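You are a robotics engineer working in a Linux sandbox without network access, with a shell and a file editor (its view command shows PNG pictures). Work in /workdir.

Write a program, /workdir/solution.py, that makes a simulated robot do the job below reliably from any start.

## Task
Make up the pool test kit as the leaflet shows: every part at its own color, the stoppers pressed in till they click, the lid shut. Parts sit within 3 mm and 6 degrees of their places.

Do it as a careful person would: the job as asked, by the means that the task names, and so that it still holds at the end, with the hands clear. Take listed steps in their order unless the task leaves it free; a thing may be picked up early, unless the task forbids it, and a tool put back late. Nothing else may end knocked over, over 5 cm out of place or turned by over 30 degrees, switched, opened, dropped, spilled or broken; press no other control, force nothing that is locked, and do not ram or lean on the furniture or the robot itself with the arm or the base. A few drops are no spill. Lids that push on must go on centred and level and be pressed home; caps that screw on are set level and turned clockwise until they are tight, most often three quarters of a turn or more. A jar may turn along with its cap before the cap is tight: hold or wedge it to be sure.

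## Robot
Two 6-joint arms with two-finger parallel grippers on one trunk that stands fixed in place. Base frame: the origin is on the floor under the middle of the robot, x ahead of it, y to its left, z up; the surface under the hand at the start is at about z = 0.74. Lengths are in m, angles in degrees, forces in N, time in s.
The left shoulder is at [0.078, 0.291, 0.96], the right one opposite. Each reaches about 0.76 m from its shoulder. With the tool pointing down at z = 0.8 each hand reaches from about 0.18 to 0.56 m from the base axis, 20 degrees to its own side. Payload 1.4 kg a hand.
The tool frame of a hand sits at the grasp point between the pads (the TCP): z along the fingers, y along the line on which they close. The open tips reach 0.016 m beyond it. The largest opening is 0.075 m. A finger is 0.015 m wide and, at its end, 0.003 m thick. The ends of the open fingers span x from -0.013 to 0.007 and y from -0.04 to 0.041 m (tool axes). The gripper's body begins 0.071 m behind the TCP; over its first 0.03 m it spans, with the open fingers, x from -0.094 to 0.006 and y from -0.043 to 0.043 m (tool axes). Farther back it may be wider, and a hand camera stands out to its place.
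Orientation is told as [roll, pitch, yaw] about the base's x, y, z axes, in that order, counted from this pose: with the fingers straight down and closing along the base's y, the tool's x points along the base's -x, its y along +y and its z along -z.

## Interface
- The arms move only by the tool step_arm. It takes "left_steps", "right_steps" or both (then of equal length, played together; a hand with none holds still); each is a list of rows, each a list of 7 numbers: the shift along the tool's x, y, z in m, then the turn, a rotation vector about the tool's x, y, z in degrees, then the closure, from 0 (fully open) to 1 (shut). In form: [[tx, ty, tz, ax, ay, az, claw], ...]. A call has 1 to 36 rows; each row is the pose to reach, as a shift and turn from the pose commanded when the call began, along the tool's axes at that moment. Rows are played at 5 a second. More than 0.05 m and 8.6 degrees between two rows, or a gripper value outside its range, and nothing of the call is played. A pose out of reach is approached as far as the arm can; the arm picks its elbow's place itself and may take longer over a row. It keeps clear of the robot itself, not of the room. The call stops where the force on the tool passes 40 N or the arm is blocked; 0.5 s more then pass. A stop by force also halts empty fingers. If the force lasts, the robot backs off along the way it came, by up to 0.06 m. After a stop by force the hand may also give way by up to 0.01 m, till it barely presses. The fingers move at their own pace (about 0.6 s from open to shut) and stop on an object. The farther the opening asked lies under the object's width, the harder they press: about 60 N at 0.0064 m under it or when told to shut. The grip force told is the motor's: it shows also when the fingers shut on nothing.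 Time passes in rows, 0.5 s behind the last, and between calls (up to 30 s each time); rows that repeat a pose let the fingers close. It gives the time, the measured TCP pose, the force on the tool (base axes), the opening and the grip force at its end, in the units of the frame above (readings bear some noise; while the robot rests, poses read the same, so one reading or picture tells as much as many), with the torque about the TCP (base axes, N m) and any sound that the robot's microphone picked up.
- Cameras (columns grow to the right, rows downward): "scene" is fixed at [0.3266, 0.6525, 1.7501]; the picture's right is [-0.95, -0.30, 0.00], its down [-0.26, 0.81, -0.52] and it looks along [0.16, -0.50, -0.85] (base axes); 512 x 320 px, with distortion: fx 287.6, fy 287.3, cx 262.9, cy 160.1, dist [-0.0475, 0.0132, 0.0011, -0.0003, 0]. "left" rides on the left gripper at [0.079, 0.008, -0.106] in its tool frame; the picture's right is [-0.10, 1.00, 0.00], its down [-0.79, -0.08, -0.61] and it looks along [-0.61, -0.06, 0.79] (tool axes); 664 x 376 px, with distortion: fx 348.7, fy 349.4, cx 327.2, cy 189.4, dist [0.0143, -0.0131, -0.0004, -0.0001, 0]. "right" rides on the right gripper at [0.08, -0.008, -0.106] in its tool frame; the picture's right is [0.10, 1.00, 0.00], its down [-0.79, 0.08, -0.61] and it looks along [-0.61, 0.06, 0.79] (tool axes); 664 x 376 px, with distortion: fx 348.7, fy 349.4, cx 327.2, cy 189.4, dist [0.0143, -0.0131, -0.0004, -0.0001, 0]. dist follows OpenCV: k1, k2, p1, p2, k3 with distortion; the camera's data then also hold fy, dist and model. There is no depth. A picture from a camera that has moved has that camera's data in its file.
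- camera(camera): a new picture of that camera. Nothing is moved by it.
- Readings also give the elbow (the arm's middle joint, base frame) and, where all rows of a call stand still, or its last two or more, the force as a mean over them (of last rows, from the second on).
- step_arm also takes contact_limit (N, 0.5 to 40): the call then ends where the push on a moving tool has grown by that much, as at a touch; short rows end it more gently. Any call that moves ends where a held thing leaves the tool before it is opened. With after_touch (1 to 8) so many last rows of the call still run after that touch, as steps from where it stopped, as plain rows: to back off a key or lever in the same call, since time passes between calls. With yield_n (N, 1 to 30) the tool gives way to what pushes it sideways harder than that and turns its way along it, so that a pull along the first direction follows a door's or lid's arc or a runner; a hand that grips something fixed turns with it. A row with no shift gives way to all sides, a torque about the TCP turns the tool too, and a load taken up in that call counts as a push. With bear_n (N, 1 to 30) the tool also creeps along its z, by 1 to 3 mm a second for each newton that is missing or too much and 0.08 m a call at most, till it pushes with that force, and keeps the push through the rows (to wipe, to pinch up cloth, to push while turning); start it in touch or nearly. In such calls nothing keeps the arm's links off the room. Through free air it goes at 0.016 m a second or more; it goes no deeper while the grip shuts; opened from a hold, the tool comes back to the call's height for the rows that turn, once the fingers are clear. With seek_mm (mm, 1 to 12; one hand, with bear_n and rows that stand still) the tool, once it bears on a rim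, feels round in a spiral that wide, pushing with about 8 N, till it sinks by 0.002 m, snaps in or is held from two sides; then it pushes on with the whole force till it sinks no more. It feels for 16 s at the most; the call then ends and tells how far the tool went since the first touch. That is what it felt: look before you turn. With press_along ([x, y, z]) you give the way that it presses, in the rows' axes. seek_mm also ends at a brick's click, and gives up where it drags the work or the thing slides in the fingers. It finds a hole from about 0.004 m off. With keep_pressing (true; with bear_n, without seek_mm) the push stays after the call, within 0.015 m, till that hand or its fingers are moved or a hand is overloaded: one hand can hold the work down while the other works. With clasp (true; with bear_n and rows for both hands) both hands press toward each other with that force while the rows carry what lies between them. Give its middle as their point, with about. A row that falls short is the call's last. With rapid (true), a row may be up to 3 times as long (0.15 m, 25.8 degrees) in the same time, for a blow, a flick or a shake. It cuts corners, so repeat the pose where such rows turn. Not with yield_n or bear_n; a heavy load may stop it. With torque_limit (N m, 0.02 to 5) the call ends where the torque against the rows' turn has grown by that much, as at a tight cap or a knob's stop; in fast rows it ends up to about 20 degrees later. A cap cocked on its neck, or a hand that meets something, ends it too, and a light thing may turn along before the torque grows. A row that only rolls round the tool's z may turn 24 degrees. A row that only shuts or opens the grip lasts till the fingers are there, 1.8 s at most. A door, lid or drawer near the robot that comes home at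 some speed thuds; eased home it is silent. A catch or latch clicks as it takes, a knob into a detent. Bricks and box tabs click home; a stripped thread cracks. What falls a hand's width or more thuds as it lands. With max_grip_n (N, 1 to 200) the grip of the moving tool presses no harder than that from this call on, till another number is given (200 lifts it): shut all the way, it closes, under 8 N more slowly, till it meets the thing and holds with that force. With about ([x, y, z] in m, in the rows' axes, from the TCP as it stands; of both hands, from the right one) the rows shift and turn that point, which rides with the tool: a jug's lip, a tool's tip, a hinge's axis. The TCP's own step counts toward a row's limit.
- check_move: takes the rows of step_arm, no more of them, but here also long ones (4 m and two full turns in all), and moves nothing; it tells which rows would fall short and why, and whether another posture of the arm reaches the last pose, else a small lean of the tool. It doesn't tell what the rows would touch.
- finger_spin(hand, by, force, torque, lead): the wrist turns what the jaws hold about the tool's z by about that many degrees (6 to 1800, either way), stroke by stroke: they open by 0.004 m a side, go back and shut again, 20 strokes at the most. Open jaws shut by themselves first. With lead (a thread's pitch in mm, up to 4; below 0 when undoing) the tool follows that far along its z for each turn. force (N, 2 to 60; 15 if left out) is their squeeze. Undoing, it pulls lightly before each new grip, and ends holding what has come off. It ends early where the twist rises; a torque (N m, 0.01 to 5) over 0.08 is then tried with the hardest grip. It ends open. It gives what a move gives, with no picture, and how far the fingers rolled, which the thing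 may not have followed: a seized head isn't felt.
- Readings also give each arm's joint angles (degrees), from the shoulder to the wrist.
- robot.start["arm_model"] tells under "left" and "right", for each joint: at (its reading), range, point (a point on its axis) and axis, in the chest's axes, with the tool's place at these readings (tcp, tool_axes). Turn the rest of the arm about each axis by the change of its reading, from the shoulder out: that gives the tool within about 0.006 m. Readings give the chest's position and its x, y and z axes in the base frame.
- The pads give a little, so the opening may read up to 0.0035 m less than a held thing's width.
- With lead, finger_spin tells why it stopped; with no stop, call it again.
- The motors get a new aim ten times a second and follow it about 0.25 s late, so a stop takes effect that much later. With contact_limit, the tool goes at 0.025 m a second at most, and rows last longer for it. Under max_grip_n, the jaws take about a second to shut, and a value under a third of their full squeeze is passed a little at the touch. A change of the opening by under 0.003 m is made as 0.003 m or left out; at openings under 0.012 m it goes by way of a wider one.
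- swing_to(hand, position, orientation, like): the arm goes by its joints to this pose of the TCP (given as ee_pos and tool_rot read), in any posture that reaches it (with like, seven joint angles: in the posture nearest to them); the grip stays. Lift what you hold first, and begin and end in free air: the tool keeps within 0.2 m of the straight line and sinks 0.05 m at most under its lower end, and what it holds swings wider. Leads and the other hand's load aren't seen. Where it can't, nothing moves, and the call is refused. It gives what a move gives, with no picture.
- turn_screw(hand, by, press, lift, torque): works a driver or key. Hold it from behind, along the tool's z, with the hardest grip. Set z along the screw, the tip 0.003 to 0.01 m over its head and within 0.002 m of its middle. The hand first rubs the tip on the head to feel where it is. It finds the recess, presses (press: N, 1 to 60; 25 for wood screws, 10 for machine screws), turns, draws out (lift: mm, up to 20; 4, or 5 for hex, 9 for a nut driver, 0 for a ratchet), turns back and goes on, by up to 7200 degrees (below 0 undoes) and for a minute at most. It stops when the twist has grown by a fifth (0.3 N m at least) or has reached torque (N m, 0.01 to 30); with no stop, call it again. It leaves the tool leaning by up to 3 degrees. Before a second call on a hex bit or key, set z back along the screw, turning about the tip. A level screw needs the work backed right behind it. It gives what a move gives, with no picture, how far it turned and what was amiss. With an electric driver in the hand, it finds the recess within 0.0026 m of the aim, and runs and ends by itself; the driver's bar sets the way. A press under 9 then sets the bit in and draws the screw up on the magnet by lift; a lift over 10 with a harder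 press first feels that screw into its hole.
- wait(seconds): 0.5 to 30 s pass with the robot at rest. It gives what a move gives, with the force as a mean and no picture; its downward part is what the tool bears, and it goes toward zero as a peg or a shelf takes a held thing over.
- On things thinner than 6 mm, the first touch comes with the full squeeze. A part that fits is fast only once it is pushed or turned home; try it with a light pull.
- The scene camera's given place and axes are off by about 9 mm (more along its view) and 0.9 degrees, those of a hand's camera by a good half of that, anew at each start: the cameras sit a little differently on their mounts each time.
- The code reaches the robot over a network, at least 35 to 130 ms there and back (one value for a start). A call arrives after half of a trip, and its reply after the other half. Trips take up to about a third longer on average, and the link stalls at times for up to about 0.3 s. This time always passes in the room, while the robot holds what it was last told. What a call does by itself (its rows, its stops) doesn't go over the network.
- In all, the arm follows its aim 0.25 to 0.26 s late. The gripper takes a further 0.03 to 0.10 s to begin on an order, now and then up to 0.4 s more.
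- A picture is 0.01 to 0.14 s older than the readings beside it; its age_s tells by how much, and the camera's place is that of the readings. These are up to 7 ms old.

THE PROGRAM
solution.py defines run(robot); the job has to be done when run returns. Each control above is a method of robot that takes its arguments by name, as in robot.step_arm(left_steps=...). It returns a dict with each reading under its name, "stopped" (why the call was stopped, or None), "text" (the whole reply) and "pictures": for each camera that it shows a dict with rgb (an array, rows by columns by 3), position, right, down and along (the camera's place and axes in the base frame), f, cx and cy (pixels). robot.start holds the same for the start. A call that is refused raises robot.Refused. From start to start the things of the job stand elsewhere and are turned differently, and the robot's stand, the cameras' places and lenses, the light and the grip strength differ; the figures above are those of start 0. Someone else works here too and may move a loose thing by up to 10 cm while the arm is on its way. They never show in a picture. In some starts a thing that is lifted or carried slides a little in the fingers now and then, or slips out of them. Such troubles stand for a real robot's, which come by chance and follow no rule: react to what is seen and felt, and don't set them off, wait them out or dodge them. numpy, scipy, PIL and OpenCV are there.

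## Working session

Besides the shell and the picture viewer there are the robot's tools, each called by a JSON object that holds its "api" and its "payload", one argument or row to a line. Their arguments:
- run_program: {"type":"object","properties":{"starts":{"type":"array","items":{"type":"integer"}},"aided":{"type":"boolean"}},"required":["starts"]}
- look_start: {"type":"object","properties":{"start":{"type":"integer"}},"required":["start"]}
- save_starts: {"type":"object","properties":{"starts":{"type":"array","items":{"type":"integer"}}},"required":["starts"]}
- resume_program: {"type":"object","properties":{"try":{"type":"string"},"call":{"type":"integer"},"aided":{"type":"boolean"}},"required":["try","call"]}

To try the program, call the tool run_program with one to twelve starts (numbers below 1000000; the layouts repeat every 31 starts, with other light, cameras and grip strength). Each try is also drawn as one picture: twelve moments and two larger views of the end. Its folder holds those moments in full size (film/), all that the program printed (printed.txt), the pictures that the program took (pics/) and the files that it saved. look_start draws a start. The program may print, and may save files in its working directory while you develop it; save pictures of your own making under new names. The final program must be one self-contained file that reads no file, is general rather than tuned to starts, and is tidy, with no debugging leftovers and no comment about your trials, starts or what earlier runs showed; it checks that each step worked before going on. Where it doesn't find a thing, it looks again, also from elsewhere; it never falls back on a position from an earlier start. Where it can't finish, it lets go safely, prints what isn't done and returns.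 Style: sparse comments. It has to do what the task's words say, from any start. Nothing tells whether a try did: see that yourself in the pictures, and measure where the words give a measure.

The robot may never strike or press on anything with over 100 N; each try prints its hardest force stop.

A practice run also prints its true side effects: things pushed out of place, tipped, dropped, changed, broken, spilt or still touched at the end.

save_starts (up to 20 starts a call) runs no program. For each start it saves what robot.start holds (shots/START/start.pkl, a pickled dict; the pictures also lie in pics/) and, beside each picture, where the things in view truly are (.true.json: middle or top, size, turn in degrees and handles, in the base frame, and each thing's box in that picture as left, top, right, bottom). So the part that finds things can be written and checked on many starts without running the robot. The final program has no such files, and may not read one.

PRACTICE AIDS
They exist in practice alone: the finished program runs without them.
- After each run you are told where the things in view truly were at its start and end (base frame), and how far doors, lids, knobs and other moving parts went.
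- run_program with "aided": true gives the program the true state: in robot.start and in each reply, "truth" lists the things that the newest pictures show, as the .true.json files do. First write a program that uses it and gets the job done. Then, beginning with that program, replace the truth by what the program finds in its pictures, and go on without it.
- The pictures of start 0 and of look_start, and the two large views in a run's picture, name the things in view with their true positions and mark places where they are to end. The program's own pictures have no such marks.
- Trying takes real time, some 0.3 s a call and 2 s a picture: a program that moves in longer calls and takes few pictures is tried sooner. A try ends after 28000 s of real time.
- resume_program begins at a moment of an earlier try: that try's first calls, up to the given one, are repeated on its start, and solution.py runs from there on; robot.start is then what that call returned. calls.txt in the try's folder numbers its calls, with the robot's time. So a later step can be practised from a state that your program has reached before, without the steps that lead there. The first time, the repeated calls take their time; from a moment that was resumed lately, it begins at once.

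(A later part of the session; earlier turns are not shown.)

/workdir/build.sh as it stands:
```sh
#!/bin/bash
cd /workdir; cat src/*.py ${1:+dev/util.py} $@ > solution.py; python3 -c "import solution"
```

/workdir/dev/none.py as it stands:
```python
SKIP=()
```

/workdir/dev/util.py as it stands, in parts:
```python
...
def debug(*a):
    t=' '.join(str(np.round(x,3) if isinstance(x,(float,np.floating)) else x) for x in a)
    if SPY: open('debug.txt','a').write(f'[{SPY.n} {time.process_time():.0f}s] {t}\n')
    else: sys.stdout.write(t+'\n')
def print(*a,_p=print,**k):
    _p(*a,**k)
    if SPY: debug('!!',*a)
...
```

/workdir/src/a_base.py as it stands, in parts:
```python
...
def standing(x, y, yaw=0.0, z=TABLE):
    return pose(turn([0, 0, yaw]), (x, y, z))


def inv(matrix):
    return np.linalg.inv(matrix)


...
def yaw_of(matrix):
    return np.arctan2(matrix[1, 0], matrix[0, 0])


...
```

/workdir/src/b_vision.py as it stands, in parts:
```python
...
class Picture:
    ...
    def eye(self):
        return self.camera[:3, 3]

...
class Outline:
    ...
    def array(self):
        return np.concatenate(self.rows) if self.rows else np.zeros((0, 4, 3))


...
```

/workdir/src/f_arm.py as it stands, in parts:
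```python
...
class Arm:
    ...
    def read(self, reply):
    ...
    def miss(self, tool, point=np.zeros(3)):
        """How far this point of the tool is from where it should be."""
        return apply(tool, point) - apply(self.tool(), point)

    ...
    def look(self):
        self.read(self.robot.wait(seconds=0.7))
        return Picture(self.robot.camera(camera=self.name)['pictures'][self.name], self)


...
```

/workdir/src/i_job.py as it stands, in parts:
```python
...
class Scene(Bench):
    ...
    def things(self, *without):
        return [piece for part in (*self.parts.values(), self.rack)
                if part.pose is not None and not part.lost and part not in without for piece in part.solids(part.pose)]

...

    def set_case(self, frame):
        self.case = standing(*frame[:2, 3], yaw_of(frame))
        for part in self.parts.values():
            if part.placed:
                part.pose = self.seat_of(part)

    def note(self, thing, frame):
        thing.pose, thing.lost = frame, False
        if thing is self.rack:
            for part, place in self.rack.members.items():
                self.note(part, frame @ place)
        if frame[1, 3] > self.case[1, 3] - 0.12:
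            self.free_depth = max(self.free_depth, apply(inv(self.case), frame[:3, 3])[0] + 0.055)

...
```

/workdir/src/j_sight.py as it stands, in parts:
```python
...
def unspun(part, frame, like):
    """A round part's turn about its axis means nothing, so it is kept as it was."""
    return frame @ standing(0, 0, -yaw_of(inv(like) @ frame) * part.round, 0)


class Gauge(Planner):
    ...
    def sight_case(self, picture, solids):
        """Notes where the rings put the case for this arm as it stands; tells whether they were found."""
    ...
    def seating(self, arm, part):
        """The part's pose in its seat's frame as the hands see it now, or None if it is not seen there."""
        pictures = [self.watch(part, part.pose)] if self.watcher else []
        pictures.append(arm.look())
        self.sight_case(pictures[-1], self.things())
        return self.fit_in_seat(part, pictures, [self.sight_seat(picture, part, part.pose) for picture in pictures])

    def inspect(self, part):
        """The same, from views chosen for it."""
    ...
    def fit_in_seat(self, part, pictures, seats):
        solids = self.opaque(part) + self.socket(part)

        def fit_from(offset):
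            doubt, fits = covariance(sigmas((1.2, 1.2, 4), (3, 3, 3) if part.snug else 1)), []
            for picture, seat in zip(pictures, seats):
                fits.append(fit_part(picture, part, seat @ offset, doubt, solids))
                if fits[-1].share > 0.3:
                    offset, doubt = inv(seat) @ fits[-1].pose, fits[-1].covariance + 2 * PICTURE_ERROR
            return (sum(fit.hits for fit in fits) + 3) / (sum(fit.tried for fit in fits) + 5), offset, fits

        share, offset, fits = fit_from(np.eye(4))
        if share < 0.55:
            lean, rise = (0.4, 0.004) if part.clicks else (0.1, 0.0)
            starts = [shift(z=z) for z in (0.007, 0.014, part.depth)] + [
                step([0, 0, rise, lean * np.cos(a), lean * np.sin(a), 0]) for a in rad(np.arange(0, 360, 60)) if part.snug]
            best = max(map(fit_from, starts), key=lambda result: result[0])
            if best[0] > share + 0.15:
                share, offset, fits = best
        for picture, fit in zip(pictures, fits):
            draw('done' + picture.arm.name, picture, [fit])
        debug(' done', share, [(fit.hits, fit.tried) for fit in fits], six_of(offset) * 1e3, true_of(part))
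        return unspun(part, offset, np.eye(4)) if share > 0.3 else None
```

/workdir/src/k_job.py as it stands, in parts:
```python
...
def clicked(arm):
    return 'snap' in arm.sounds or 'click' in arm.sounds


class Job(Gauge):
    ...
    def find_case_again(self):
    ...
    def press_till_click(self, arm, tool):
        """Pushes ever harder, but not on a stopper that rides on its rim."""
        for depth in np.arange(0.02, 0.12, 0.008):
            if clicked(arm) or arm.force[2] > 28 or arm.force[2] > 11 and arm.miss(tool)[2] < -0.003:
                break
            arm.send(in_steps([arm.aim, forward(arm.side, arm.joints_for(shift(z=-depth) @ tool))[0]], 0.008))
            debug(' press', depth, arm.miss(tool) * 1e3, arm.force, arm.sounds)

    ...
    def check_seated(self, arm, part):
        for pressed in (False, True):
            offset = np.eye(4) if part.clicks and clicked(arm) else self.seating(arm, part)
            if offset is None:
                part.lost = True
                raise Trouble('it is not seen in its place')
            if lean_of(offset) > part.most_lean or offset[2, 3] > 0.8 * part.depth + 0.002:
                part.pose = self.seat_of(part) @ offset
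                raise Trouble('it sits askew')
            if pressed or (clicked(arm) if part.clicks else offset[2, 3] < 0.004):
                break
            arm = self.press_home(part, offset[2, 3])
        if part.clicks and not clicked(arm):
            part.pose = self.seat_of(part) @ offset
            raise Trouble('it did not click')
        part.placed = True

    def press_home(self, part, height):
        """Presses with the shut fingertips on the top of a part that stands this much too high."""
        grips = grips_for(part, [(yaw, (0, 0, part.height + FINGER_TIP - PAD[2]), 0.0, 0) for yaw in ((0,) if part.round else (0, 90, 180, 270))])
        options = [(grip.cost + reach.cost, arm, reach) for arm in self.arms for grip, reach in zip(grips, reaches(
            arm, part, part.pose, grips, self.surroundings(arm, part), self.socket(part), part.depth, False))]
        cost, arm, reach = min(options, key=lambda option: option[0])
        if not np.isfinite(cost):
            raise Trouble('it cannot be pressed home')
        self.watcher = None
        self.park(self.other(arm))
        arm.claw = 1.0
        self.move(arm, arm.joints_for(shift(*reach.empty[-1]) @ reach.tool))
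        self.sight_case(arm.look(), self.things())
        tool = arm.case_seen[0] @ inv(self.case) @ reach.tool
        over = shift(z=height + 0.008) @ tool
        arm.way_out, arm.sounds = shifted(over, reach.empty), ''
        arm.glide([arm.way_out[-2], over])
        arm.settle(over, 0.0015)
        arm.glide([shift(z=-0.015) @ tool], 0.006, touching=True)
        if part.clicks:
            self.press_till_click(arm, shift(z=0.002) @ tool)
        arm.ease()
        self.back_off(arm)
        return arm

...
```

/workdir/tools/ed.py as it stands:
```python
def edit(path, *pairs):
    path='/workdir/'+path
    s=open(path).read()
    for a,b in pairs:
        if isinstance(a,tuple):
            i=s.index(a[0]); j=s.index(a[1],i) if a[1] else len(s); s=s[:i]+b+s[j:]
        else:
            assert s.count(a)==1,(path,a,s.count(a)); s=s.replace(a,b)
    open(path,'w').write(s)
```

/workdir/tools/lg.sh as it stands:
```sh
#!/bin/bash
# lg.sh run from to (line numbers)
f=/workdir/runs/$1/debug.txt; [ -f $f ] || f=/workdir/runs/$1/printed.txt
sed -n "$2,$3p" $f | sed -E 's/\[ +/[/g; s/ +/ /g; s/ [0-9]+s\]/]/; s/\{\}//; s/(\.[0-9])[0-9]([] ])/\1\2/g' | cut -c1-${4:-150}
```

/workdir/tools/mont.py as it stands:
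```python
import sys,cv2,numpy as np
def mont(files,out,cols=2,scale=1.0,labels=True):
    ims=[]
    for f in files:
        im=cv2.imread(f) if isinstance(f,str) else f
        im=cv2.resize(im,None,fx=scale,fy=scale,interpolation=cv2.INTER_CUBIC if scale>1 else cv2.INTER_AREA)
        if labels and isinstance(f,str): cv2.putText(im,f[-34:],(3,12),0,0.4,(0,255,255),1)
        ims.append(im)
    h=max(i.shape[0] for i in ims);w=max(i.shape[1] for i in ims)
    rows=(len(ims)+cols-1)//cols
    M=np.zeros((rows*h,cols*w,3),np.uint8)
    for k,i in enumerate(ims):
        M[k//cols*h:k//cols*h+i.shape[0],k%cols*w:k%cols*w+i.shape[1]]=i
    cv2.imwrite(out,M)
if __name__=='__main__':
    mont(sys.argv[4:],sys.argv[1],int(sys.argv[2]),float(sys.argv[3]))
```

```bash
cd /workdir && cp solution.py snap/solution.py && cd tools && (python3 p1.py > ../v/p1.txt 2>&1 &) ; cd /workdir; tools/lg.sh 051_start17 440 530 170
```

```text
[824] candidates yellow stopper ['0.4 0.328,-0.306 0', '0.4 0.337,-0.297 2', '0.3 0.343,-0.309 2']
[824] survey 2 0.0 0.0
[830] closer ['0.8 0.331,-0.307 0']
[830] plan 2.035 entry 0.082 own 0.8 station 0 1
[830] yellow stopper right tilt 15.0 0.024 lid False open 0.048
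[833] seen 0.667 16 [-3.2 -0.5 -0.0 0.1 0.0 0.0]
[836] seen 0.353 12 [0.9 -0.1 -0.4 -0.1 -0.2 0. ]
[837] gap 0.0 40.1 [0. 0.1 0.7]
[838] !! yellow stopper: the fingers missed it.
[839] survey 5 0.021 0.0
[856] candidates yellow stopper ['0.7 0.336,-0.312 0', '0.6 0.325,-0.309 2', '0.4 0.345,-0.323 2']
[856] survey 2 0.0 0.0
[862] closer ['0.7 0.326,-0.309 2']
[862] plan 9.821 entry 6.554 own 2.8 station 0 1
[862] yellow stopper right tilt 70.0 0.024 lid False open 0.048
[865] seen 1.0 37 [1.1 0.1 0.7 -0.0 -17.7 -0. ]
[869] seen 0.8 39 [-0.4 0.0 3.2 -0.3 -8.3 -0. ]
[871] gap 21.9 58.0 [0.7 1. -0.8]
[874] held 0.854 35 -0.1 [0.2 -0.0 0.0 -0.4 -2.0 -0.0] true [0.322, -0.328, 0.8] tilt 90 z [0.845, 0.875]
[874] plan 0.454 entry 0.0 own 0.0 station 0 1
[877] watcher 0.812 1.0 [-0.2 0.0 0.0]
[879] held 0.756 31 -0.136 [0.3 -0.1 0.0 0.1 -1.0 -0.1] true [0.322, -0.328, 0.8] tilt 90 z [0.845, 0.875]
[879] case right 0.0 0 [0. 0. 0. 0. 0. 0.]
[881] case left 0.563 40 [-1.2 0.1 -1.9 -11.1 -3.3 2.8]
[881] side 0.824 14 -0.147 [-0.3 -1.9 6.4 3.0 17.4 -0.0]
[881] held 0.756 31 -0.118 [1.2 -0.0 -2.0 -1.0 -5.1 0.1] 
[881] host 0.327 56 [-0.0 -0.3 -0.1 2.2 0.7 0.0]
[881] rel [-0.8 -0.2 28.9 5.6 9.8 2.6 ]
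[884] held 0.707 29 -0.074 [0.9 -0.0 -2.0 -2.5 -11.8 0.3] 
[884] case right 0.0 0 [-0.7 0.3 -4.0 1.1 -2.3 -0.3]
[886] case left 0.694 50 [-2.8 0.2 -1.4 -7.1 -1.5 -0.2]
[886] side 0.6 13 0.032 [2.3 0.2 0.6 -0.1 10.3 0. ]
[886] held 0.732 30 -0.013 [0.8 -0.0 -2.1 -2.4 -12.7 0.3] 
[886] host 0.202 26 [0.0 -0.7 -0.3 2.9 1.6 -0.6]
[886] rel [2.0 -0.5 13.9 0.1 -5. 4.1]
[887] dab (0, 0) [8.6 3.9 6.4] [-0.2 -1.2 4.4]
[888] dab (0, 0) [0.4 1.4 -1.1] [-0.5 -0.3 3.8]
[889] dab (-1.7, 0) [3.8 2.4 -1.1] [2.1 0.2 2.7]
[890] dab (1.7, 0) [2.0 -1.8 -1.2] [-0.2 -0.2 5.6]
[891] dab (0, 1.5) [-0.4 1.2 -1.1] [-1.2 -1.6 3.4]
[892] dab (0, -1.5) [2.4 -0.9 -3.7] [-0.1 -0.8 2.6]
[893] down [-5.2 -1.2 1.3] [-2.6 0.8 0.9]
[895] press 0.0 [-6.3 -2.6 2.5] [-1.2 -2.4 6.9] 
[896] press 0.028 [-7.4 -2.1 3.7] [-4.2 -4.9 9.3] 
[897] press 0.036 [-9.8 -5.0 4.4] [-4.1 -4.6 12.5] 
[898] press 0.044 [-10.8 -6.3 5.0] [-5.8 -5.3 13. ] 
[899] press 0.052 [-13.1 -8.5 5.7] [-6.6 -4.1 15.9] 
[900] press 0.0 [-14.4 -10. 6.3] [-7.2 -5. 17.1] 
[901] press 0.068 [-17.7 -12.5 6.8] [-5.7 -4.6 19.5] 
[902] press 0.076 [-18.8 -14.2 8.1] [-8.6 -6.2 22. ] 
[903] press 0.084 [-20.6 -15.6 8.6] [-8.7 -6.1 24.2] 
[904] press 0.092 [-22.4 -17.1 9.9 ] [-9.7 -7.2 26.5] 
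[905] press 0.1 [-24.9 -20.3 12.5] [-8.8 -5.2 26. ] 
[906] press 0.108 [-28.3 -23.1 14.4 ] [-7.8 -4.9 26.7] 
[907] press 0.116 [-28.5 -23.4 15.0] [-10. -6.3 30.3] 
[912] case right 0.0 0 [-1.4 -0.9 -4.3 2.2 -2.9 -0.0]
[912] host 0.0 0 [0. 0. 0. -0. 0. 0.]
[912] done 0.6 [(0, 0)] [0. 0. 0. 0. 0. 0.] 
[915] case right 0.156 15 [3.5 0.6 0.6 -1.5 -0.6 -2.4]
[918] press 0.0 [0.6 0.3 17.9] [0.7 -0.4 1. ] 
[919] press 0.028 [0.0 -0.9 25.6] [2. 0.4 1.1] 
[920] press 0.036 [-0.2 -1.0 32.1] [0. 1. 0.7] 
[921] press 0.044 [0.0 -0.0 40.2] [0.4 -0.1 0.7] 
[922] press 0.052 [-0.3 -0.3 48.5] [0.6 0.6 0.2] 
[923] press 0.0 [0.0 -0.2 56.7] [-1.6 -1. 0.4] 
[924] press 0.068 [-0.3 -0.1 62.4] [1.3 1.2 2.9] 
[925] press 0.076 [-0.0 -0.3 62.8] [-1.4 0.6 5.9] 
[926] press 0.084 [-0.1 -0.3 62.9] [-2.5 -1.1 9.1] 
[927] press 0.092 [-0.3 -0.0 63.0] [-5.1 -1.2 13. ] 
[928] press 0.1 [-0.1 -0.1 63.2] [-1.9 0.5 16.6] 
[929] press 0.108 [0.0 -0.5 63.5] [-2.9 1.2 19.7] 
[930] press 0.116 [0.0 -0.5 63.5] [-4.6 -0.5 23.3] 
[934] case right 0.179 17 [4. 0.0 0.2 -0.6 1.6 1.2]
[934] host 0.353 53 [0. 1.9 0. -6.0 0.0 5.4]
[934] done 0.125 [(0, np.int64(19))] [0. 0. 0. 0. 0. 0.] 
[934] !! yellow stopper: it is not seen in its place.
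[934] survey 4 0.0 0.0
[948] candidates yellow stopper []
[948] closer []
[948] survey 6 0.512 0.268
[968] candidates yellow stopper ['0.1 0.757,0.200 2', '0.0 0.728,0.230 2', '-0.0 0.734,0.212 2']
[968] closer []
[968] survey 12 0.208 0.063
[1006] candidates yellow stopper ['0.0 0.122,0.416 2', '0.0 0.116,0.396 2', '0.0 0.138,0.397 2']
[1006] closer []
[1006] !! Stopped: the yellow stopper was not found. Not done: yellow stopper, red stopper, the lid.
```

```bash
cd /workdir && grep -h " press .*snap" runs/05*/debug.txt runs/03[5-9]*/debug.txt | sed -E 's/\[ +/[/g; s/ +/ /g' | cut -d' ' -f3- | head -60 | paste - - | cut -c1-170; cat v/p1.txt | cut -c1-220
```

```text
press 0.036 [-1.91 -1. 1.53] [-0.7 -0.6 16. ] snap	press 0.036 [-0.73 -0.07 2.2 ] [-1.1 -1.4 17.6] snap
press 0.044 [0.13 -0.9 1.48] [-1.4 -1.6 16.8] snap	press 0.036 [-1.67 -1.84 1.33] [-0.3 -0.1 10.6] snap
press 0.044 [-0.78 0.36 1.11] [0.7 2.4 16. ] snap	press 0.052 [-1.18 -1.85 2.16] [0.1 -1.8 17.4] snap
press 0.044 [-2.15 -1.47 1.77] [-2.9 -1.7 17.7] snap	press 0.036 [0.35 -1.72 1.95] [-1. -0.8 17.5] snap
press 0.044 [0.06 -1.78 1.25] [0. -0.7 17. ] snap	press 0.044 [-5.36 -4.46 2.45] [-4.5 -2.1 17.6] snap
press 0.044 [-0.02 -1.46 2.66] [-0.3 -1.1 17.9] snap	press 0.052 [-0.13 -0.03 2.7 ] [-2.7 -2.9 15.6] snap
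press 0.036 [-2.76 -1.55 0.48] [-0.9 0.3 16.1] snap	press 0.036 [-0.72 0.25 0.73] [0.2 -0.5 17.3] snap
press 0.036 [-0.92 1.03 0.16] [-2.8 -1.9 14.8] snap	press 0.076 [-30.2 -14.43 15.49] [-0.5 0.4 26.1] snap
press 0.044 [-0.29 -1.99 1.1 ] [0.7 -0.3 15.6] snap	press 0.044 [0.05 -1.32 0.82] [0. -0.9 15. ] snap
press 0.02 [-0.79 0.9 -0.73] [-3.6 2.3 15.9] snap	press 0.052 [-2.58 -5.24 2.23] [2.2 1.2 18.3] snap
press 0.036 [-3.67 -1.85 0.59] [-2.2 -0.1 17.7] snap	press 0.036 [-0.18 0.61 0.72] [-2. -0.9 19.3] snap
press 0.036 [-1.05 0.14 0.44] [-1.3 -1.3 15.9] snap	press 0.044 [-3.79 -0.3 1.58] [-1.2 -0.7 15.7] snap
press 0.036 [-1.09 -0.43 0.91] [0.5 -0.5 16. ] snap	press 0.044 [-1.05 -0.97 1.2 ] [-0.8 -0.5 17. ] snap
press 0.036 [-2.34 -1.27 0.43] [1.6 1.4 12.6] snap	press 0.052 [-0.49 -1.19 2.45] [-2.9 -2.3 17. ] snap
press 0.06 [-1.01 -3.12 1.9 ] [-3.6 -6.2 18.2] snap	press 0.044 [-0.3 0.02 2.3 ] [2.7 1.5 17.7] snap
press 0.036 [-0.79 0.68 2.21] [-1. -0.6 19. ] snap	press 0.036 [-0.87 -0.82 1.31] [0.2 -0.6 16.6] snap
```

```bash
cd /workdir && ls runs/051_start17 | grep -E "d08[7-9]|d09[0-3]" | tr '\n' ' '; cd tools; rm -f ../v/m.png; cat ov.py | head -20
```

```text
d0874_held.jpg d0879_case.jpg d0879_held.jpg d0881_case.jpg d0881_held.jpg d0881_host.jpg d0881_side.jpg d0884_case.jpg d0884_held.jpg d0886_case.jpg d0886_held.jpg d0886_host.jpg d0886_side.jpg d0912_case.jpg d0912_doneright.jpg d0912_host.jpg d0915_case.jpg d0934_case.jpg d0934_doneright.jpg d0934_host.jpg import sys,cv2,glob,numpy as np
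from mont import mont
run=sys.argv[1];x0,y0,x1,y1=map(int,sys.argv[2].split(','));cols=int(sys.argv[3]);out=[]
for k in sys.argv[4:]:
    r=run
    if ':' in k: r,k=k.split(':')
    for f in sorted(glob.glob(f'/workdir/runs/{r}/d*{k}*.jpg'))[:1]:
        im=cv2.imread(f)[y0:y1,x0:x1].copy();s=min(1,1320/cols/im.shape[1]);im=cv2.resize(im,None,fx=s,fy=s,interpolation=cv2.INTER_AREA);cv2.putText(im,k,(2,14),0,.5,(0,0,255));out.append(im)
mont(out,'/workdir/v/m.png',cols)
```

```bash
cd /workdir/tools; python3 ov.py 051_start17 0,0,1328,752 2 0886_held 0886_side 0912_doneright 0934_host; cd ..; grep -l "press 0.076 \[-30" runs/*/debug.txt; f=$(grep -l "press 0.076 \[-30" runs/*/debug.txt); grep -B16 -A3 "press 0.076 \[-30" $f | sed -E 's/\[ +/[/g; s/ +/ /g' | cut -c1-150
```

```text
runs/051_start17/debug.txt
[605 265s] held 0.419 18 -0.131 [0.09 -0.06 -0.1 -1.02 -1.62 0.1 ] 
[605 265s] case right 0.5 5 [3.41 -2.59 -4.09 -2.58 0.35 -3.02]
[607 266s] case left 1.0 12 [-1.34 0.46 -1.33 0.83 -0.34 -0.81]
[607 266s] side 0.4 2 -0.016 [1.43 -2.1 5.84 -0.34 -6.13 -0. ]
[607 266s] held 0.419 18 -0.131 [0.09 -0.06 -0.1 -1.02 -1.62 0.1 ] 
[607 267s] host 0.273 18 [-0.39 0.69 0.07 -1.85 -0.84 -0. ]
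[607 267s] rel [-0.7 -0.05 12.15 -2.41 5.51 -0.38]
[608 267s] dab (0, 0) [0.28 -0.47 -11.57] [-0.1 0.3 1.7]
[609 267s] down [-0.07 -0.18 7.91] [-0.3 0.5 2. ]
[611 267s] press 0.02 [-4.68 -2.49 8.2 ] [-3.5 -1.4 4.7] 
[612 267s] press 0.028 [-6. -4.04 9.54] [-5.4 -1.9 8. ] 
[613 267s] press 0.036 [-7.91 -5.72 10.27] [-8.3 -5. 10.6] 
[614 267s] press 0.044 [-11.51 -6.54 11.27] [-5.5 -2. 9.2] 
[615 267s] press 0.052 [-16.79 -8.71 11.95] [-3.9 -1.8 8.5] 
[616 267s] press 0.06 [-19.28 -9.2 12.57] [-4.8 -1.7 11.6] 
[617 267s] press 0.068 [-26.03 -11.53 12.45] [-5.2 -1.3 22.5] 
[618 267s] press 0.076 [-30.2 -14.43 15.49] [-0.5 0.4 26.1] snap
[621 307s] plan 22.918 entry 12.673 own 5.583 station 2 85
[621 307s] block right tilt 55.0 0.028 lid True open 0.074
[625 307s] tab 0.0 18
```

View /workdir/v/m.png

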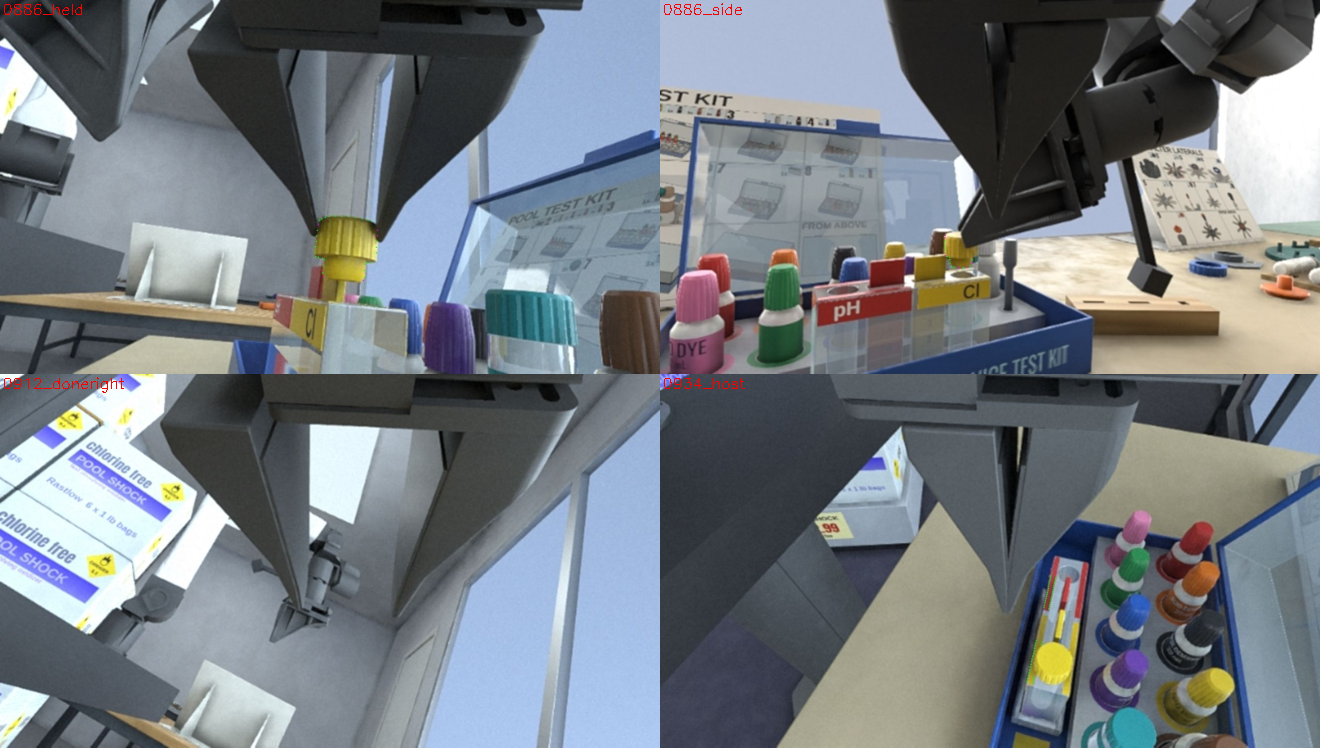

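```bash
cd /workdir/tools; cat > t.py <<'EOF'
import re,glob,numpy as np
np.set_printoptions(precision=1,suppress=True,linewidth=200)
out=[];few=[];n=0;cs=[]
for f in sorted(glob.glob('../runs/0[3-5]*/debug.txt')):
    L=open(f).read().split('\n');start=None;name=''
    for i,l in enumerate(L):
        v=[np.array(x.split(),float) for x in re.findall(r'\[([-\d\. e]+)\]',l.split('] ',1)[-1])] if (' down ' in l or ' press ' in l) else None
        if ' tilt ' in l and ' lid ' in l: name=l.split('] ')[1].split(' lid')[0]
        if ' down ' in l: start=v[0]
        if ' press ' in l and 'snap' in l: out.append((np.linalg.norm((v[0]-start)[:2]),(v[0]-start)[2],name))
        if ' done ' in l:
            n+=1;t=[int(x) for x in re.findall(r'\((?:\d+), (?:np.int64\()?(\d+)',l)]
            if sum(t)<15: few.append((f.split('/')[2],name,t))
            c=[x for x in L[max(i-3,0):i] if ' case ' in x][-1:]
            if c: cs.append((float(c[0].split()[4]),int(c[0].split()[5]),f.split('/')[2],name))
print(len(out));print(sorted([(round(float(a),1),round(float(b),1),c) for a,b,c in out])[-12:]);print(np.percentile([o[1] for o in out],[0,10,50,90,100]))
print(n,few[:20]);print(sorted(cs)[:16])
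EOF
python3 t.py | cut -c1-1500; cat ../v/p1.txt | cut -c1-250
```

```text
51
[(1.7, 2.7, 'yellow stopper right tilt 15.0 0.024'), (1.8, 2.3, 'teal stopper right tilt 15.0 0.026'), (1.8, 3.0, 'red stopper right tilt 30.0 0.024'), (2.0, 2.6, 'teal stopper right tilt 15.0 0.026'), (2.0, 2.7, 'teal stopper right tilt 15.0 0.026'), (2.3, 2.6, 'red stopper right tilt 15.0 0.024'), (2.6, 3.7, 'teal stopper right tilt 15.0 0.026'), (3.0, 2.5, 'teal stopper right tilt 15.0 0.026'), (3.9, 4.2, 'teal stopper right tilt 20.0 0.026'), (4.4, 4.4, 'teal stopper right tilt 25.0 0.026'), (5.2, 4.8, 'teal stopper right tilt 25.0 0.026'), (33.3, 7.6, 'teal stopper right tilt 70.0 0.026')]
[1.2 2.3 2.9 4.2 7.6]
323 [('051_start17', 'yellow stopper right tilt 70.0 0.024', [0])]
[(0.0, 0, '035_start11', 'red slide right tilt 60.0 0.022'), (0.0, 0, '051_start17', 'yellow stopper right tilt 70.0 0.024'), (0.0, 0, '051_start19', 'white right tilt 70.0 0.026'), (0.179, 17, '051_start17', 'yellow stopper right tilt 70.0 0.024'), (0.462, 12, '035_start7', 'red stopper right tilt 15.0 0.024'), (0.556, 10, '051_start18', 'brown right tilt 60.0 0.026'), (0.677, 44, '050_start4', 'pink left tilt 55.0 0.026'), (0.688, 11, '035_start2', 'red stopper right tilt 30.0 0.024'), (0.691, 56, '051_start16', 'brown right tilt 60.0 0.026'), (0.706, 12, '051_start19', 'tube right tilt 60.0 0.025'), (0.726, 90, '051_start19', 'brown left tilt 45.0 0.036'), (0.738, 62, '034_start0', 'red stopper left tilt 15.0 0.024'), (0.75, 21, '034_start9', 'pink left tilt 55.0 0.026'), (0.794, 81, '050_start4', 'white right tilt 50.0 0.036'), (0.843, 86, '050_start5', 'yellow slide right tilt 30.0 0.022'), (0.846, 11, '035_start11', 'yellow slide right tilt 45.0 0.022')]
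0: block [r 4.7+4.2+0.4 t55 w28 SKEW]; lid [-5, 115] 55 s
```

```bash
cd /workdir/tools && cat > e.py <<'EOF'
from ed import edit
edit('src/i_job.py',
(("    def set_case(self, frame):","    def note(self"),
'''    def set_case(self, frame):
        frame = standing(*frame[:2, 3], yaw_of(frame))
        for part in self.parts.values():
            if part.sunk:
                part.pose = frame @ inv(self.case) @ part.pose
        self.case = frame

'''))
edit('src/k_job.py',
('''        """Pushes ever harder, but not on a stopper that rides on its rim."""
        for depth in np.arange(0.02, 0.12, 0.008):
            if clicked(arm) or arm.force[2] > 28 or arm.force[2] > 11 and arm.miss(tool)[2] < -0.003:
                break
''','''        """Pushes ever harder, but not on a stopper that rides on its rim, nor on one that gives way."""
        start = arm.tool()
        for depth in np.arange(0.02, 0.12, 0.008):
            riding = arm.force[2] > 11 and arm.miss(tool)[2] < -0.003
            if clicked(arm) or arm.force[2] > 28 or riding or np.linalg.norm(arm.miss(start)) > 0.008:
                break
'''),
('''            if offset is None:
                part.lost = True
''','''            if offset is None:
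                self.watcher = None
                self.find_case_again()
                offset = self.inspect(part)
            if offset is None:
                part.lost = True
'''),
('''        self.sight_case(arm.look(), self.things())
        tool = arm.case_seen[0] @ inv(self.case) @ reach.tool
''','''        tool = inv(self.case) @ reach.tool
        self.sight_case(arm.look(), self.things())
        tool = arm.case_seen[0] @ tool
'''))
edit('src/j_sight.py',
('''        self.sight_case(pictures[-1], self.things())
        return self.fit_in_seat''','''        if not self.sight_case(pictures[-1], self.things()):
            return None
        return self.fit_in_seat'''),
("        return unspun(part, offset, np.eye(4)) if share > 0.3 else None","        return unspun(part, offset, np.eye(4)) if share > 0.3 and sum(fit.hits for fit in fits) > 3 else None"))
EOF
python3 e.py; cd ..; grep -n "placed" src/*.py | cut -c1-150; cat v/p1.txt | cut -c1-250; ps aux | grep p1.py | head -2
```

```text
src/d_parts.py:46:        self.lost, self.sought, self.sunk, self.placed = True, False, False, False
src/k_job.py:250:        part.placed = True
src/k_job.py:318:            if part.placed or failures > MOST_FAILURES:
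src/k_job.py:320:        if not part.placed:
src/k_job.py:328:            part.pose, part.placed = self.seat_of(part) @ offset, False
src/l_run.py:18:        left = [part.name for part in job.parts.values() if not part.placed]
0: block [r 4.7+4.2+0.4 t55 w28 SKEW]; lid [-5, 115] 55 s
agent    11862  0.0  0.0   4320  2616 ?        S    13:42   0:00 grep p1.py
```

```bash
cd /workdir
./build.sh dev/none.py && echo ok
```

```text
ok
```

{"api": "run_program", "payload": {
  "starts": [17,19],
  "aided": true
}}

```text
start 17: the program ran to its end; ended at 1302 s after 678 calls; force stops 0; side effects: none; picture: runs/052_start17/film.png
truly, at the start (base frame, m): green reagent bottle middle [0.489, 0.274, 0.782], turned 166.0 degrees; red reagent bottle middle [0.487, 0.368, 0.782], turned -82.0 degrees; purple reagent bottle middle [0.606, 0.308, 0.782], turned 123.0 degrees; yellow reagent bottle middle [0.301, 0.215, 0.782], turned 26.0 degrees; black reagent bottle middle [0.376, 0.176, 0.782], turned -26.0 degrees; blue reagent bottle middle [0.52, 0.15, 0.782], turned -170.0 degrees; pink reagent bottle middle [0.449, 0.192, 0.782], turned -87.0 degrees; orange reagent bottle middle [0.573, 0.101, 0.782], turned -44.0 degrees; large brown reagent bottle middle [0.303, -0.121, 0.788], turned -172.0 degrees; large white reagent bottle middle [0.693, -0.324, 0.788], turned 14.0 degrees; twin comparator block middle [0.701, -0.198, 0.78], turned -19.0 degrees; red color slide middle [0.431, -0.329, 0.79], turned -116.0 degrees; yellow color slide middle [0.453, -0.284, 0.79], turned -116.0 degrees; sample tube middle [0.302, -0.181, 0.778], turned 62.0 degrees; stirrer middle [0.411, -0.375, 0.792], turned -116.0 degrees; red stopper middle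 [0.286, -0.388, 0.751], turned 170.0 degrees
truly, at the end (base frame, m): green reagent bottle middle [0.444, -0.004, 0.786], turned 129.0 degrees; red reagent bottle middle [0.495, 0.042, 0.786], turned -139.0 degrees; purple reagent bottle middle [0.444, -0.095, 0.786], turned 76.0 degrees; yellow reagent bottle middle [0.496, -0.094, 0.786], turned -21.0 degrees; black reagent bottle middle [0.494, -0.05, 0.786], turned -44.0 degrees; blue reagent bottle middle [0.444, -0.05, 0.786], turned 163.0 degrees; pink reagent bottle middle [0.443, 0.042, 0.786], turned -125.0 degrees; orange reagent bottle middle [0.496, -0.004, 0.786], turned -1.0 degrees; large brown reagent bottle middle [0.491, -0.141, 0.792], turned -149.0 degrees; large white reagent bottle middle [0.493, -0.192, 0.792], turned 57.0 degrees; twin comparator block middle [0.388, -0.074, 0.784], turned -90.0 degrees; red color slide middle [0.388, -0.06, 0.796], turned -90.0 degrees; yellow color slide middle [0.389, -0.089, 0.796], turned -90.0 degrees; sample tube middle [0.441, -0.14, 0.782], turned 57.0 degrees; stirrer middle [0.441, -0.191, 0.79], turned -84.0 degrees; red stopper middle [0.388, -0.034, 0.827], turned -77.0 degrees
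block: it was not where it had been.
The kit is made up and its lid is shut.

start 19: the program ran to its end; ended at 1275 s after 719 calls; force stops 0; side effects: none; picture: runs/052_start19/film.png
truly, at the start (base frame, m): green reagent bottle middle [0.501, 0.27, 0.782], turned -132.0 degrees; red reagent bottle middle [0.636, 0.334, 0.782], turned 36.0 degrees; purple reagent bottle middle [0.429, 0.304, 0.782], turned 94.0 degrees; yellow reagent bottle middle [0.57, 0.307, 0.782], turned 18.0 degrees; black reagent bottle middle [0.551, 0.396, 0.782], turned -24.0 degrees; blue reagent bottle middle [0.369, 0.113, 0.782], turned -69.0 degrees; pink reagent bottle middle [0.635, 0.24, 0.782], turned -145.0 degrees; orange reagent bottle middle [0.431, 0.387, 0.782], turned -57.0 degrees; large brown reagent bottle middle [0.389, -0.22, 0.788], turned -158.0 degrees; large white reagent bottle middle [0.771, -0.16, 0.788], turned 21.0 degrees; twin comparator block middle [0.36, -0.357, 0.78], turned -13.0 degrees; red color slide middle [0.525, -0.172, 0.79], turned -114.0 degrees; yellow color slide middle [0.545, -0.126, 0.79], turned -114.0 degrees; sample tube middle [0.683, -0.11, 0.778], turned 1.0 degrees; stirrer middle [0.506, -0.219, 0.792], turned -114.0 degrees; red stopper middle [0.361, -0.108, 0.751], turned -51.0 degrees
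truly, at the end (base frame, m): green reagent bottle middle [0.494, 0.146, 0.786], turned -159.0 degrees; red reagent bottle middle [0.545, 0.193, 0.786], turned -32.0 degrees; purple reagent bottle middle [0.492, 0.055, 0.786], turned 67.0 degrees; yellow reagent bottle middle [0.546, 0.054, 0.786], turned -19.0 degrees; black reagent bottle middle [0.546, 0.102, 0.786], turned -72.0 degrees; blue reagent bottle middle [0.494, 0.101, 0.786], turned -77.0 degrees; pink reagent bottle middle [0.492, 0.193, 0.786], turned -153.0 degrees; orange reagent bottle middle [0.546, 0.147, 0.786], turned -105.0 degrees; large brown reagent bottle middle [0.541, 0.009, 0.792], turned -101.0 degrees; large white reagent bottle middle [0.543, -0.04, 0.792], turned 45.0 degrees; twin comparator block middle [0.438, 0.076, 0.784], turned -90.0 degrees; red color slide middle [0.438, 0.09, 0.796], turned -90.0 degrees; yellow color slide middle [0.438, 0.062, 0.796], turned -91.0 degrees; sample tube middle [0.49, 0.009, 0.782], turned -26.0 degrees; stirrer middle [0.491, -0.04, 0.79], turned -92.0 degrees; red stopper middle [0.438, 0.116, 0.827], turned -78.0 degrees
pink: the case was not where it had been.
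pink: the case was not where it had been.
The kit is made up and its lid is shut.
```

```bash
cd /workdir; for r in 052_start17 052_start19; do grep -E "fingers|cost|led |released|tab |raised|!!|press" runs/$r/debug.txt | sed -E 's/\[ +/[/g; s/ +/ /g' | cut -c1-170; done; cat v/p1.txt | cut -c1-250
```

```text
[34 3s] fingers 120 120 0.001
[62 6s] fingers 120 120 0.008
[62 11s] cost 28.004 166
[430 92s] press 0.02 [-4.16 -0.16 -1.48] [3.5 1.1 9. ] 
[431 92s] press 0.028 [-4.13 -1.83 -1.16] [-2.4 -1. 13.2] 
[432 92s] press 0.036 [-4.01 -1.28 -0.29] [-2.3 -0.8 16.3] snap
[439 115s] tab 0.05 18
[441 115s] led 0.05 [-0.84 1.33 -2.51] [0. 0.5 0.7] {}
[444 118s] !! block: it was not where it had been.
[446 118s] raised 0.05 [-0.1 -0.77 1.56] [-1.3 0.6 -0.2] {}
[448 118s] released 
[473 154s] tab 0.05 18
[475 154s] led 0.05 [-0.44 1.13 -1.82] [-0.8 0.7 1.2] {}
[488 158s] raised 0.05 [0.39 -1.18 1.45] [-4.9 4.8 -1. ] {}
[490 158s] released 
[617 200s] press 0.02 [-0.84 -0.15 -0.51] [0. 0.3 11.7] 
[618 200s] press 0.028 [-1.22 -0.21 -0.43] [-0.1 -0.1 14.9] 
[619 200s] press 0.036 [-0.76 0.09 0.46] [-0.4 -0.2 18.9] snap
[648 204s] press 0.02 [-0.45 -0.41 -1.88] [0. -1.4 8.7] 
[649 204s] press 0.028 [-0.21 -0.87 -1.91] [3. 0.6 12.9] 
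[650 204s] press 0.036 [-0.72 -0.47 -1.13] [-0.9 0. 17.1] 
[651 204s] press 0.044 [0.06 -0.2 -0.08] [-1.8 -1.9 19.2] snap
[668 206s] tab 0.05 24
[670 206s] led 0.05 [-2.14 -2.5 -6.75] [-1.6 -2. 6.3] {}
[672 206s] released 
[677 206s] tab 0.0 0.889 64 [-0.69 -3.4 -0.47 -0.69 -0.64 -5.79] true [0.441, -0.191, 0.79] tilt 0 z [0.744, 0.836]
[677 206s] !! The kit is made up and its lid is shut.
[34 2s] fingers 120 120 0.006
[62 6s] fingers 120 120 -0.005
[62 10s] cost 21.015 166
[341 79s] !! pink: the case was not where it had been.
[372 82s] !! pink: the case was not where it had been.
[509 103s] press 0.02 [-2.13 -0.61 -1.33] [2.8 2.4 7.3] 
[510 103s] press 0.028 [-2.7 -1.02 -0.77] [1.6 1.3 9. ] 
[511 103s] press 0.036 [-2.91 -1.32 0.14] [1. 0.9 12.1] 
[512 103s] press 0.044 [-3.11 -1.7 0.48] [0.9 -0.4 14.2] 
[513 103s] press 0.052 [-3.82 -2.51 0.61] [-2.1 -2.2 15.8] 
[514 103s] press 0.06 [-5.48 -4.57 1.38] [-4.7 -2.9 17.9] 
[515 103s] press 0.068 [-7.22 -5.75 2.82] [-6.6 -5. 18.2] snap
[653 185s] press 0.02 [-0.24 -0.17 -1.26] [1.3 -0.8 6.6] 
[654 185s] press 0.028 [-1.95 1.19 -0.79] [-5.6 -4.4 11.2] 
[655 185s] press 0.036 [-1.34 -0.09 -0.54] [1.8 0.1 13.8] 
[656 185s] press 0.044 [-1.7 -0.29 -0.31] [0.5 -0.7 16.8] 
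[657 185s] press 0.052 [-1.36 0.31 1.19] [-3.5 -3.2 17. ] snap
[689 191s] press 0.02 [-0.78 0.14 0.76] [1.6 -0.2 10.3] 
[690 191s] press 0.028 [-0.21 0.6 1.48] [3.2 -1.2 10.9] 
[691 191s] press 0.036 [-0.96 -0.03 2.36] [-1.5 -0.1 15.1] 
[692 191s] press 0.044 [-0.08 -0.1 4.11] [-1.8 0.8 18.6] snap
[709 193s] tab 0.05 24
[711 193s] led 0.05 [-2.98 0.74 -4.97] [0.5 -0.4 4.3] {}
[713 193s] released 
[718 193s] tab 0.0 0.875 63 [0.79 -2.33 -1.88 -2.04 0.98 -0.75] true [0.491, -0.04, 0.79] tilt 0 z [0.744, 0.836]
[718 193s] !! The kit is made up and its lid is shut.
0: block [r 4.7+4.2+0.4 t55 w28 SKEW]; lid [-5, 115] 55 s
1: block [r 9.4+1.7+0.5 t-10 w28]; lid [-5, -5] 77 s
2: yellow slide [r 5.8+1.2+1.2 t55 w4 LID drop14]; lid [-5, -5] 27 s
3: yellow [l 6.1+0.8+0.0 t45 w26 LID]; tube [r 5.0+0.0+0.0 t30 w25 LID]; block [r 3.5+5.7+0.2 t15 w28]; lid [10, 10] 55 s
4: lid [-5, -5] 24 s
5: tube [r 5.6+0.0+0.0 t25 w25 LID]; lid [-5, -5] 28 s
6: block [r 5.9+1.0+0.0 t50 w28 SKEW][l 0.4+0.0+0.5 t15 w28]; lid [-5, -5] 64 s
7: yellow [l 5.2+3.0+0.0 t40 w21 LID]; lid [10, 10] 39 s
8: brown [r 5.2+0.8+1.7 t45 w36 LID]; lid [-5, -5] 30 s
9: pink [l 6.5+0.8+0.2 t45 w26 LID]; block [r 0.1+0.0+0.3 t15 w28][l 0.6+0.0+0.4 t15 w28]; lid [10, 10] 49 s
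10: purple [l 5.3+1.2+0.0 t55 w26 LID]; lid [-5, -5] 19 s
13: block [l 9.7+1.6+0.5 t35 w28]; lid [10, 10] 25 s
14: block [r 12.9+6.1+0.1 t65 w28 LID SKEW][l 0.6+0.0+0.5 t15 w28]; lid [-5, -5] 42 s
15: lid [-5, -5] 19 s
16: block [r 0.1+1.0+0.1 t50 w28][l 0.2+0.0+0.5 t15 w28]; lid [-5, -5] 38 s
17: block [r 14.6+2.1+0.2 t45 w28 LID SKEW][l 0.4+0.0+0.5 t25 w28]; lid [-5, -5] 39 s
18: brown [r 2.5+4.0+0.2 t60 w26]; block [r 0.2+0.0+0.2 t15 w28][l 0.3+0.0+0.6 t15 w28]; lid [10, 10] 44 s
19: block [r 0.0+0.0+0.4 t15 w28][l 0.0+0.0+0.6 t30 w28]; lid [-5, -5] 35 s
```

View /workdir/runs/052_start17/film.png

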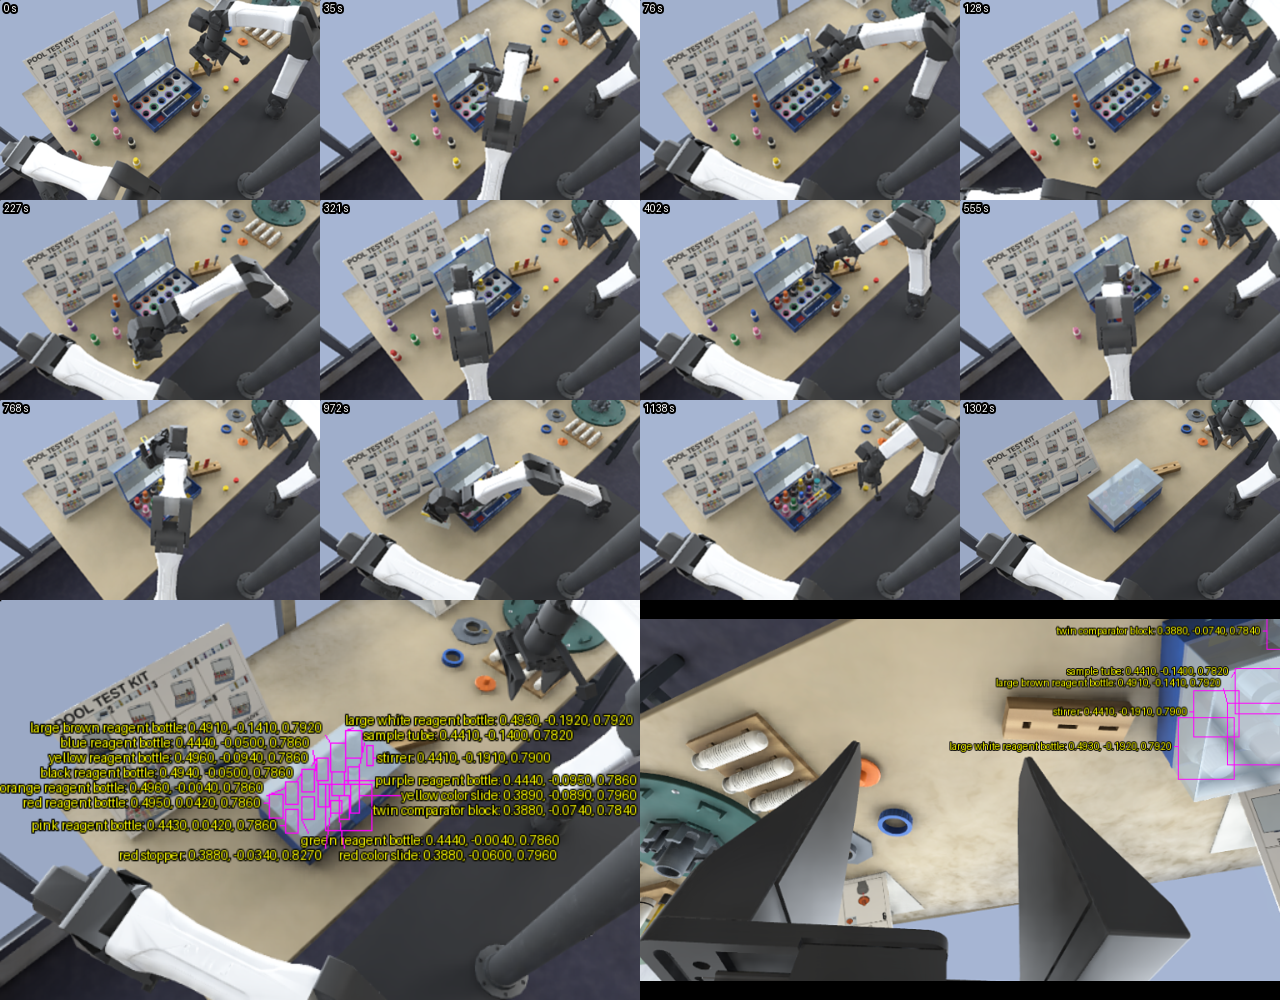

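```bash
cd /workdir && n=$(grep -n "pink left\|pink right" runs/052_start19/debug.txt | head -1 | cut -d: -f1); tools/lg.sh 052_start19 $((n-1)) $((n+42)) 150; grep "teal stopper r" runs/052_start19/debug.txt; cd tools; (python3 p3.py 100 130 > ../v/p3.txt 2>&1 &); python3 ov.py 052_start19 0,0,1328,752 2 0340_case 0341_case 0371_case 0372_case
```

```text
[315] plan 6.687 entry 4.884 own 1.2 station 0 1
[315] pink left tilt 55.0 0.026 lid False open 0.05
[318] seen 0.966 84 [3.0 -0.6 -1.0 -0.3 1.0 -0.0]
[321] seen 0.923 84 [-0.5 -0.3 -0.2 1.1 2.1 -0.7]
[322] gap 24.8 32.8 [1.5 0.6 -0.1]
[325] held 0.478 44 -0.044 [0.1 0.2 2.5 6.5 -3.8 -1.5] true [0.634, 0.24, 0.896] tilt 2 z [0.853, 0.939]
[325] plan 2.246 entry 0.0 own 0.0 station 0 1
[329] held 0.402 37 -0.067 [0.0 0.0 2.4 -4.2 -1.6 1.2] true [0.49, 0.194, 0.833] tilt 2 z [0.79, 0.876]
[329] case left 0.566 60 [1.8 -1.0 -1.2 0.9 1.9 1.6]
[329] rel [-0.9 1.0 47.1 -15.8 -2.4 -3.9]
[332] held 0.413 38 0.126 [0.4 0.0 2.4 1.0 -2.5 -0.2] true [0.493, 0.193, 0.818] tilt 2 z [0.775, 0.861]
[332] case left 0.363 33 [1.5 -1.4 -1.6 1.3 2.5 1.2]
[341] !! pink: the case was not where it had been.
[344] held 0.826 76 0.381 [0.7 0.0 2.4 4.9 -3.7 -1.3] true [0.378, 0.129, 0.914] tilt 43 z [0.87, 0.957]
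[344] plan 2.062 entry 0.0 own 0.0 station 0 1
[348] held 0.413 38 -0.182 [0.1 0.0 2.3 -2.7 -0.7 0.9] true [0.489, 0.192, 0.832] tilt 2 z [0.789, 0.875]
[348] case left 0.5 54 [1.6 -0.1 -1.4 1.8 -3.3 2.8]
[348] rel [-1.4 -1.3 44.5 -6.8 5.5 -0.9]
[351] held 0.435 40 0.145 [0.3 0.0 2.4 -0.6 -2.2 0.2] true [0.488, 0.192, 0.819] tilt 2 z [0.776, 0.862]
[351] case left 0.329 25 [2.0 -4.3 -1.5 -0.8 6.8 -3.3]
[372] !! pink: the case was not where it had been.
[377] held 0.5 46 0.039 [0.1 0.0 2.3 1.9 -4.0 -0.4] true [0.304, -0.005, 0.794] tilt 2 z [0.751, 0.837]
[378] set [-4.2 4.0 0.1]
[381] survey 4 0.023 0.0
[394] candidates pink ['0.9 0.304,-0.003 0', '0.1 0.357,-0.049 2', '0.0 0.282,-0.072 2']
[394] plan 0.252 entry 0.002 own 0.0 station 0 1
[394] pink left tilt 25.0 0.026 lid False open 0.05
[398] seen 0.916 98 [0.8 -2.5 1.6 -0.9 1.6 -0.1]
[401] seen 0.862 94 [1.1 -0.3 -0.5 -1.1 2.1 -0.0]
[402] gap 25.2 36.4 [-1.9 1.2 0.7]
[405] held 0.716 78 0.216 [-0.1 0.0 -1.8 -1.1 -4.0 0.4] true [0.312, -0.013, 0.889] tilt 0 z [0.846, 0.932]
[405] plan 0.249 entry 0.0 own 0.0 station 0 1
[408] watcher 0.268 0.667 [-0.1 -0.2 0.1]
[410] held 0.7 85 0.172 [-0.4 0.0 -1.7 -0.7 -3.3 0.3] true [0.49, 0.191, 0.833] tilt 0 z [0.791, 0.876]
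[410] case left 0.963 79 [0.9 1.0 -0.3 -1.1 1.1 0.6]
[412] case right 0.977 43 [-2.2 2.5 0.6 -0.8 -1.9 0.3]
[412] side 0.895 34 -0.025 [-0.4 0.0 -1.6 0.4 10.3 -0. ]
[412] held 0.7 85 0.177 [0.0 0.0 -0.3 -0.8 -11.7 0.3] true [0.491, 0.191, 0.833] tilt 0 z [0.791, 0.876]
[412] rel [1.2 -2.1 46.8 1.1 -1.5 -5.4 ]
[415] held 0.807 88 0.235 [0.0 -0.0 -0.2 -1.5 -14.5 0.4] true [0.491, 0.192, 0.818] tilt 0 z [0.776, 0.861]
[415] case left 0.935 72 [1.5 2.4 -0.7 -0.3 1.6 3.9]
[417] case right 0.973 36 [-2.2 2.4 0.0 -1.7 -1.2 0.2]
[417] side 1.0 25 0.0 [-0.5 -0.1 0.0 -0.0 -2.1 -0. ]
[417] held 0.807 88 0.202 [0.4 -0.0 -0.1 -1.4 -14.0 0.4] true [0.491, 0.192, 0.818] tilt 0 z [0.775, 0.861]
[483 101s] teal stopper right tilt 25.0 0.026 lid False open 0.05Traceback (most recent call last):
  File "/workdir/tools/ov.py", line 9, in <module>
    mont(out,'/workdir/v/m.png',cols)
    ~~~~^^^^^^^^^^^^^^^^^^^^^^^^^^^^^
  File "/workdir/tools/mont.py", line 9, in mont
    h=max(i.shape[0] for i in ims);w=max(i.shape[1] for i in ims)
ValueError: max() iterable argument is empty
```

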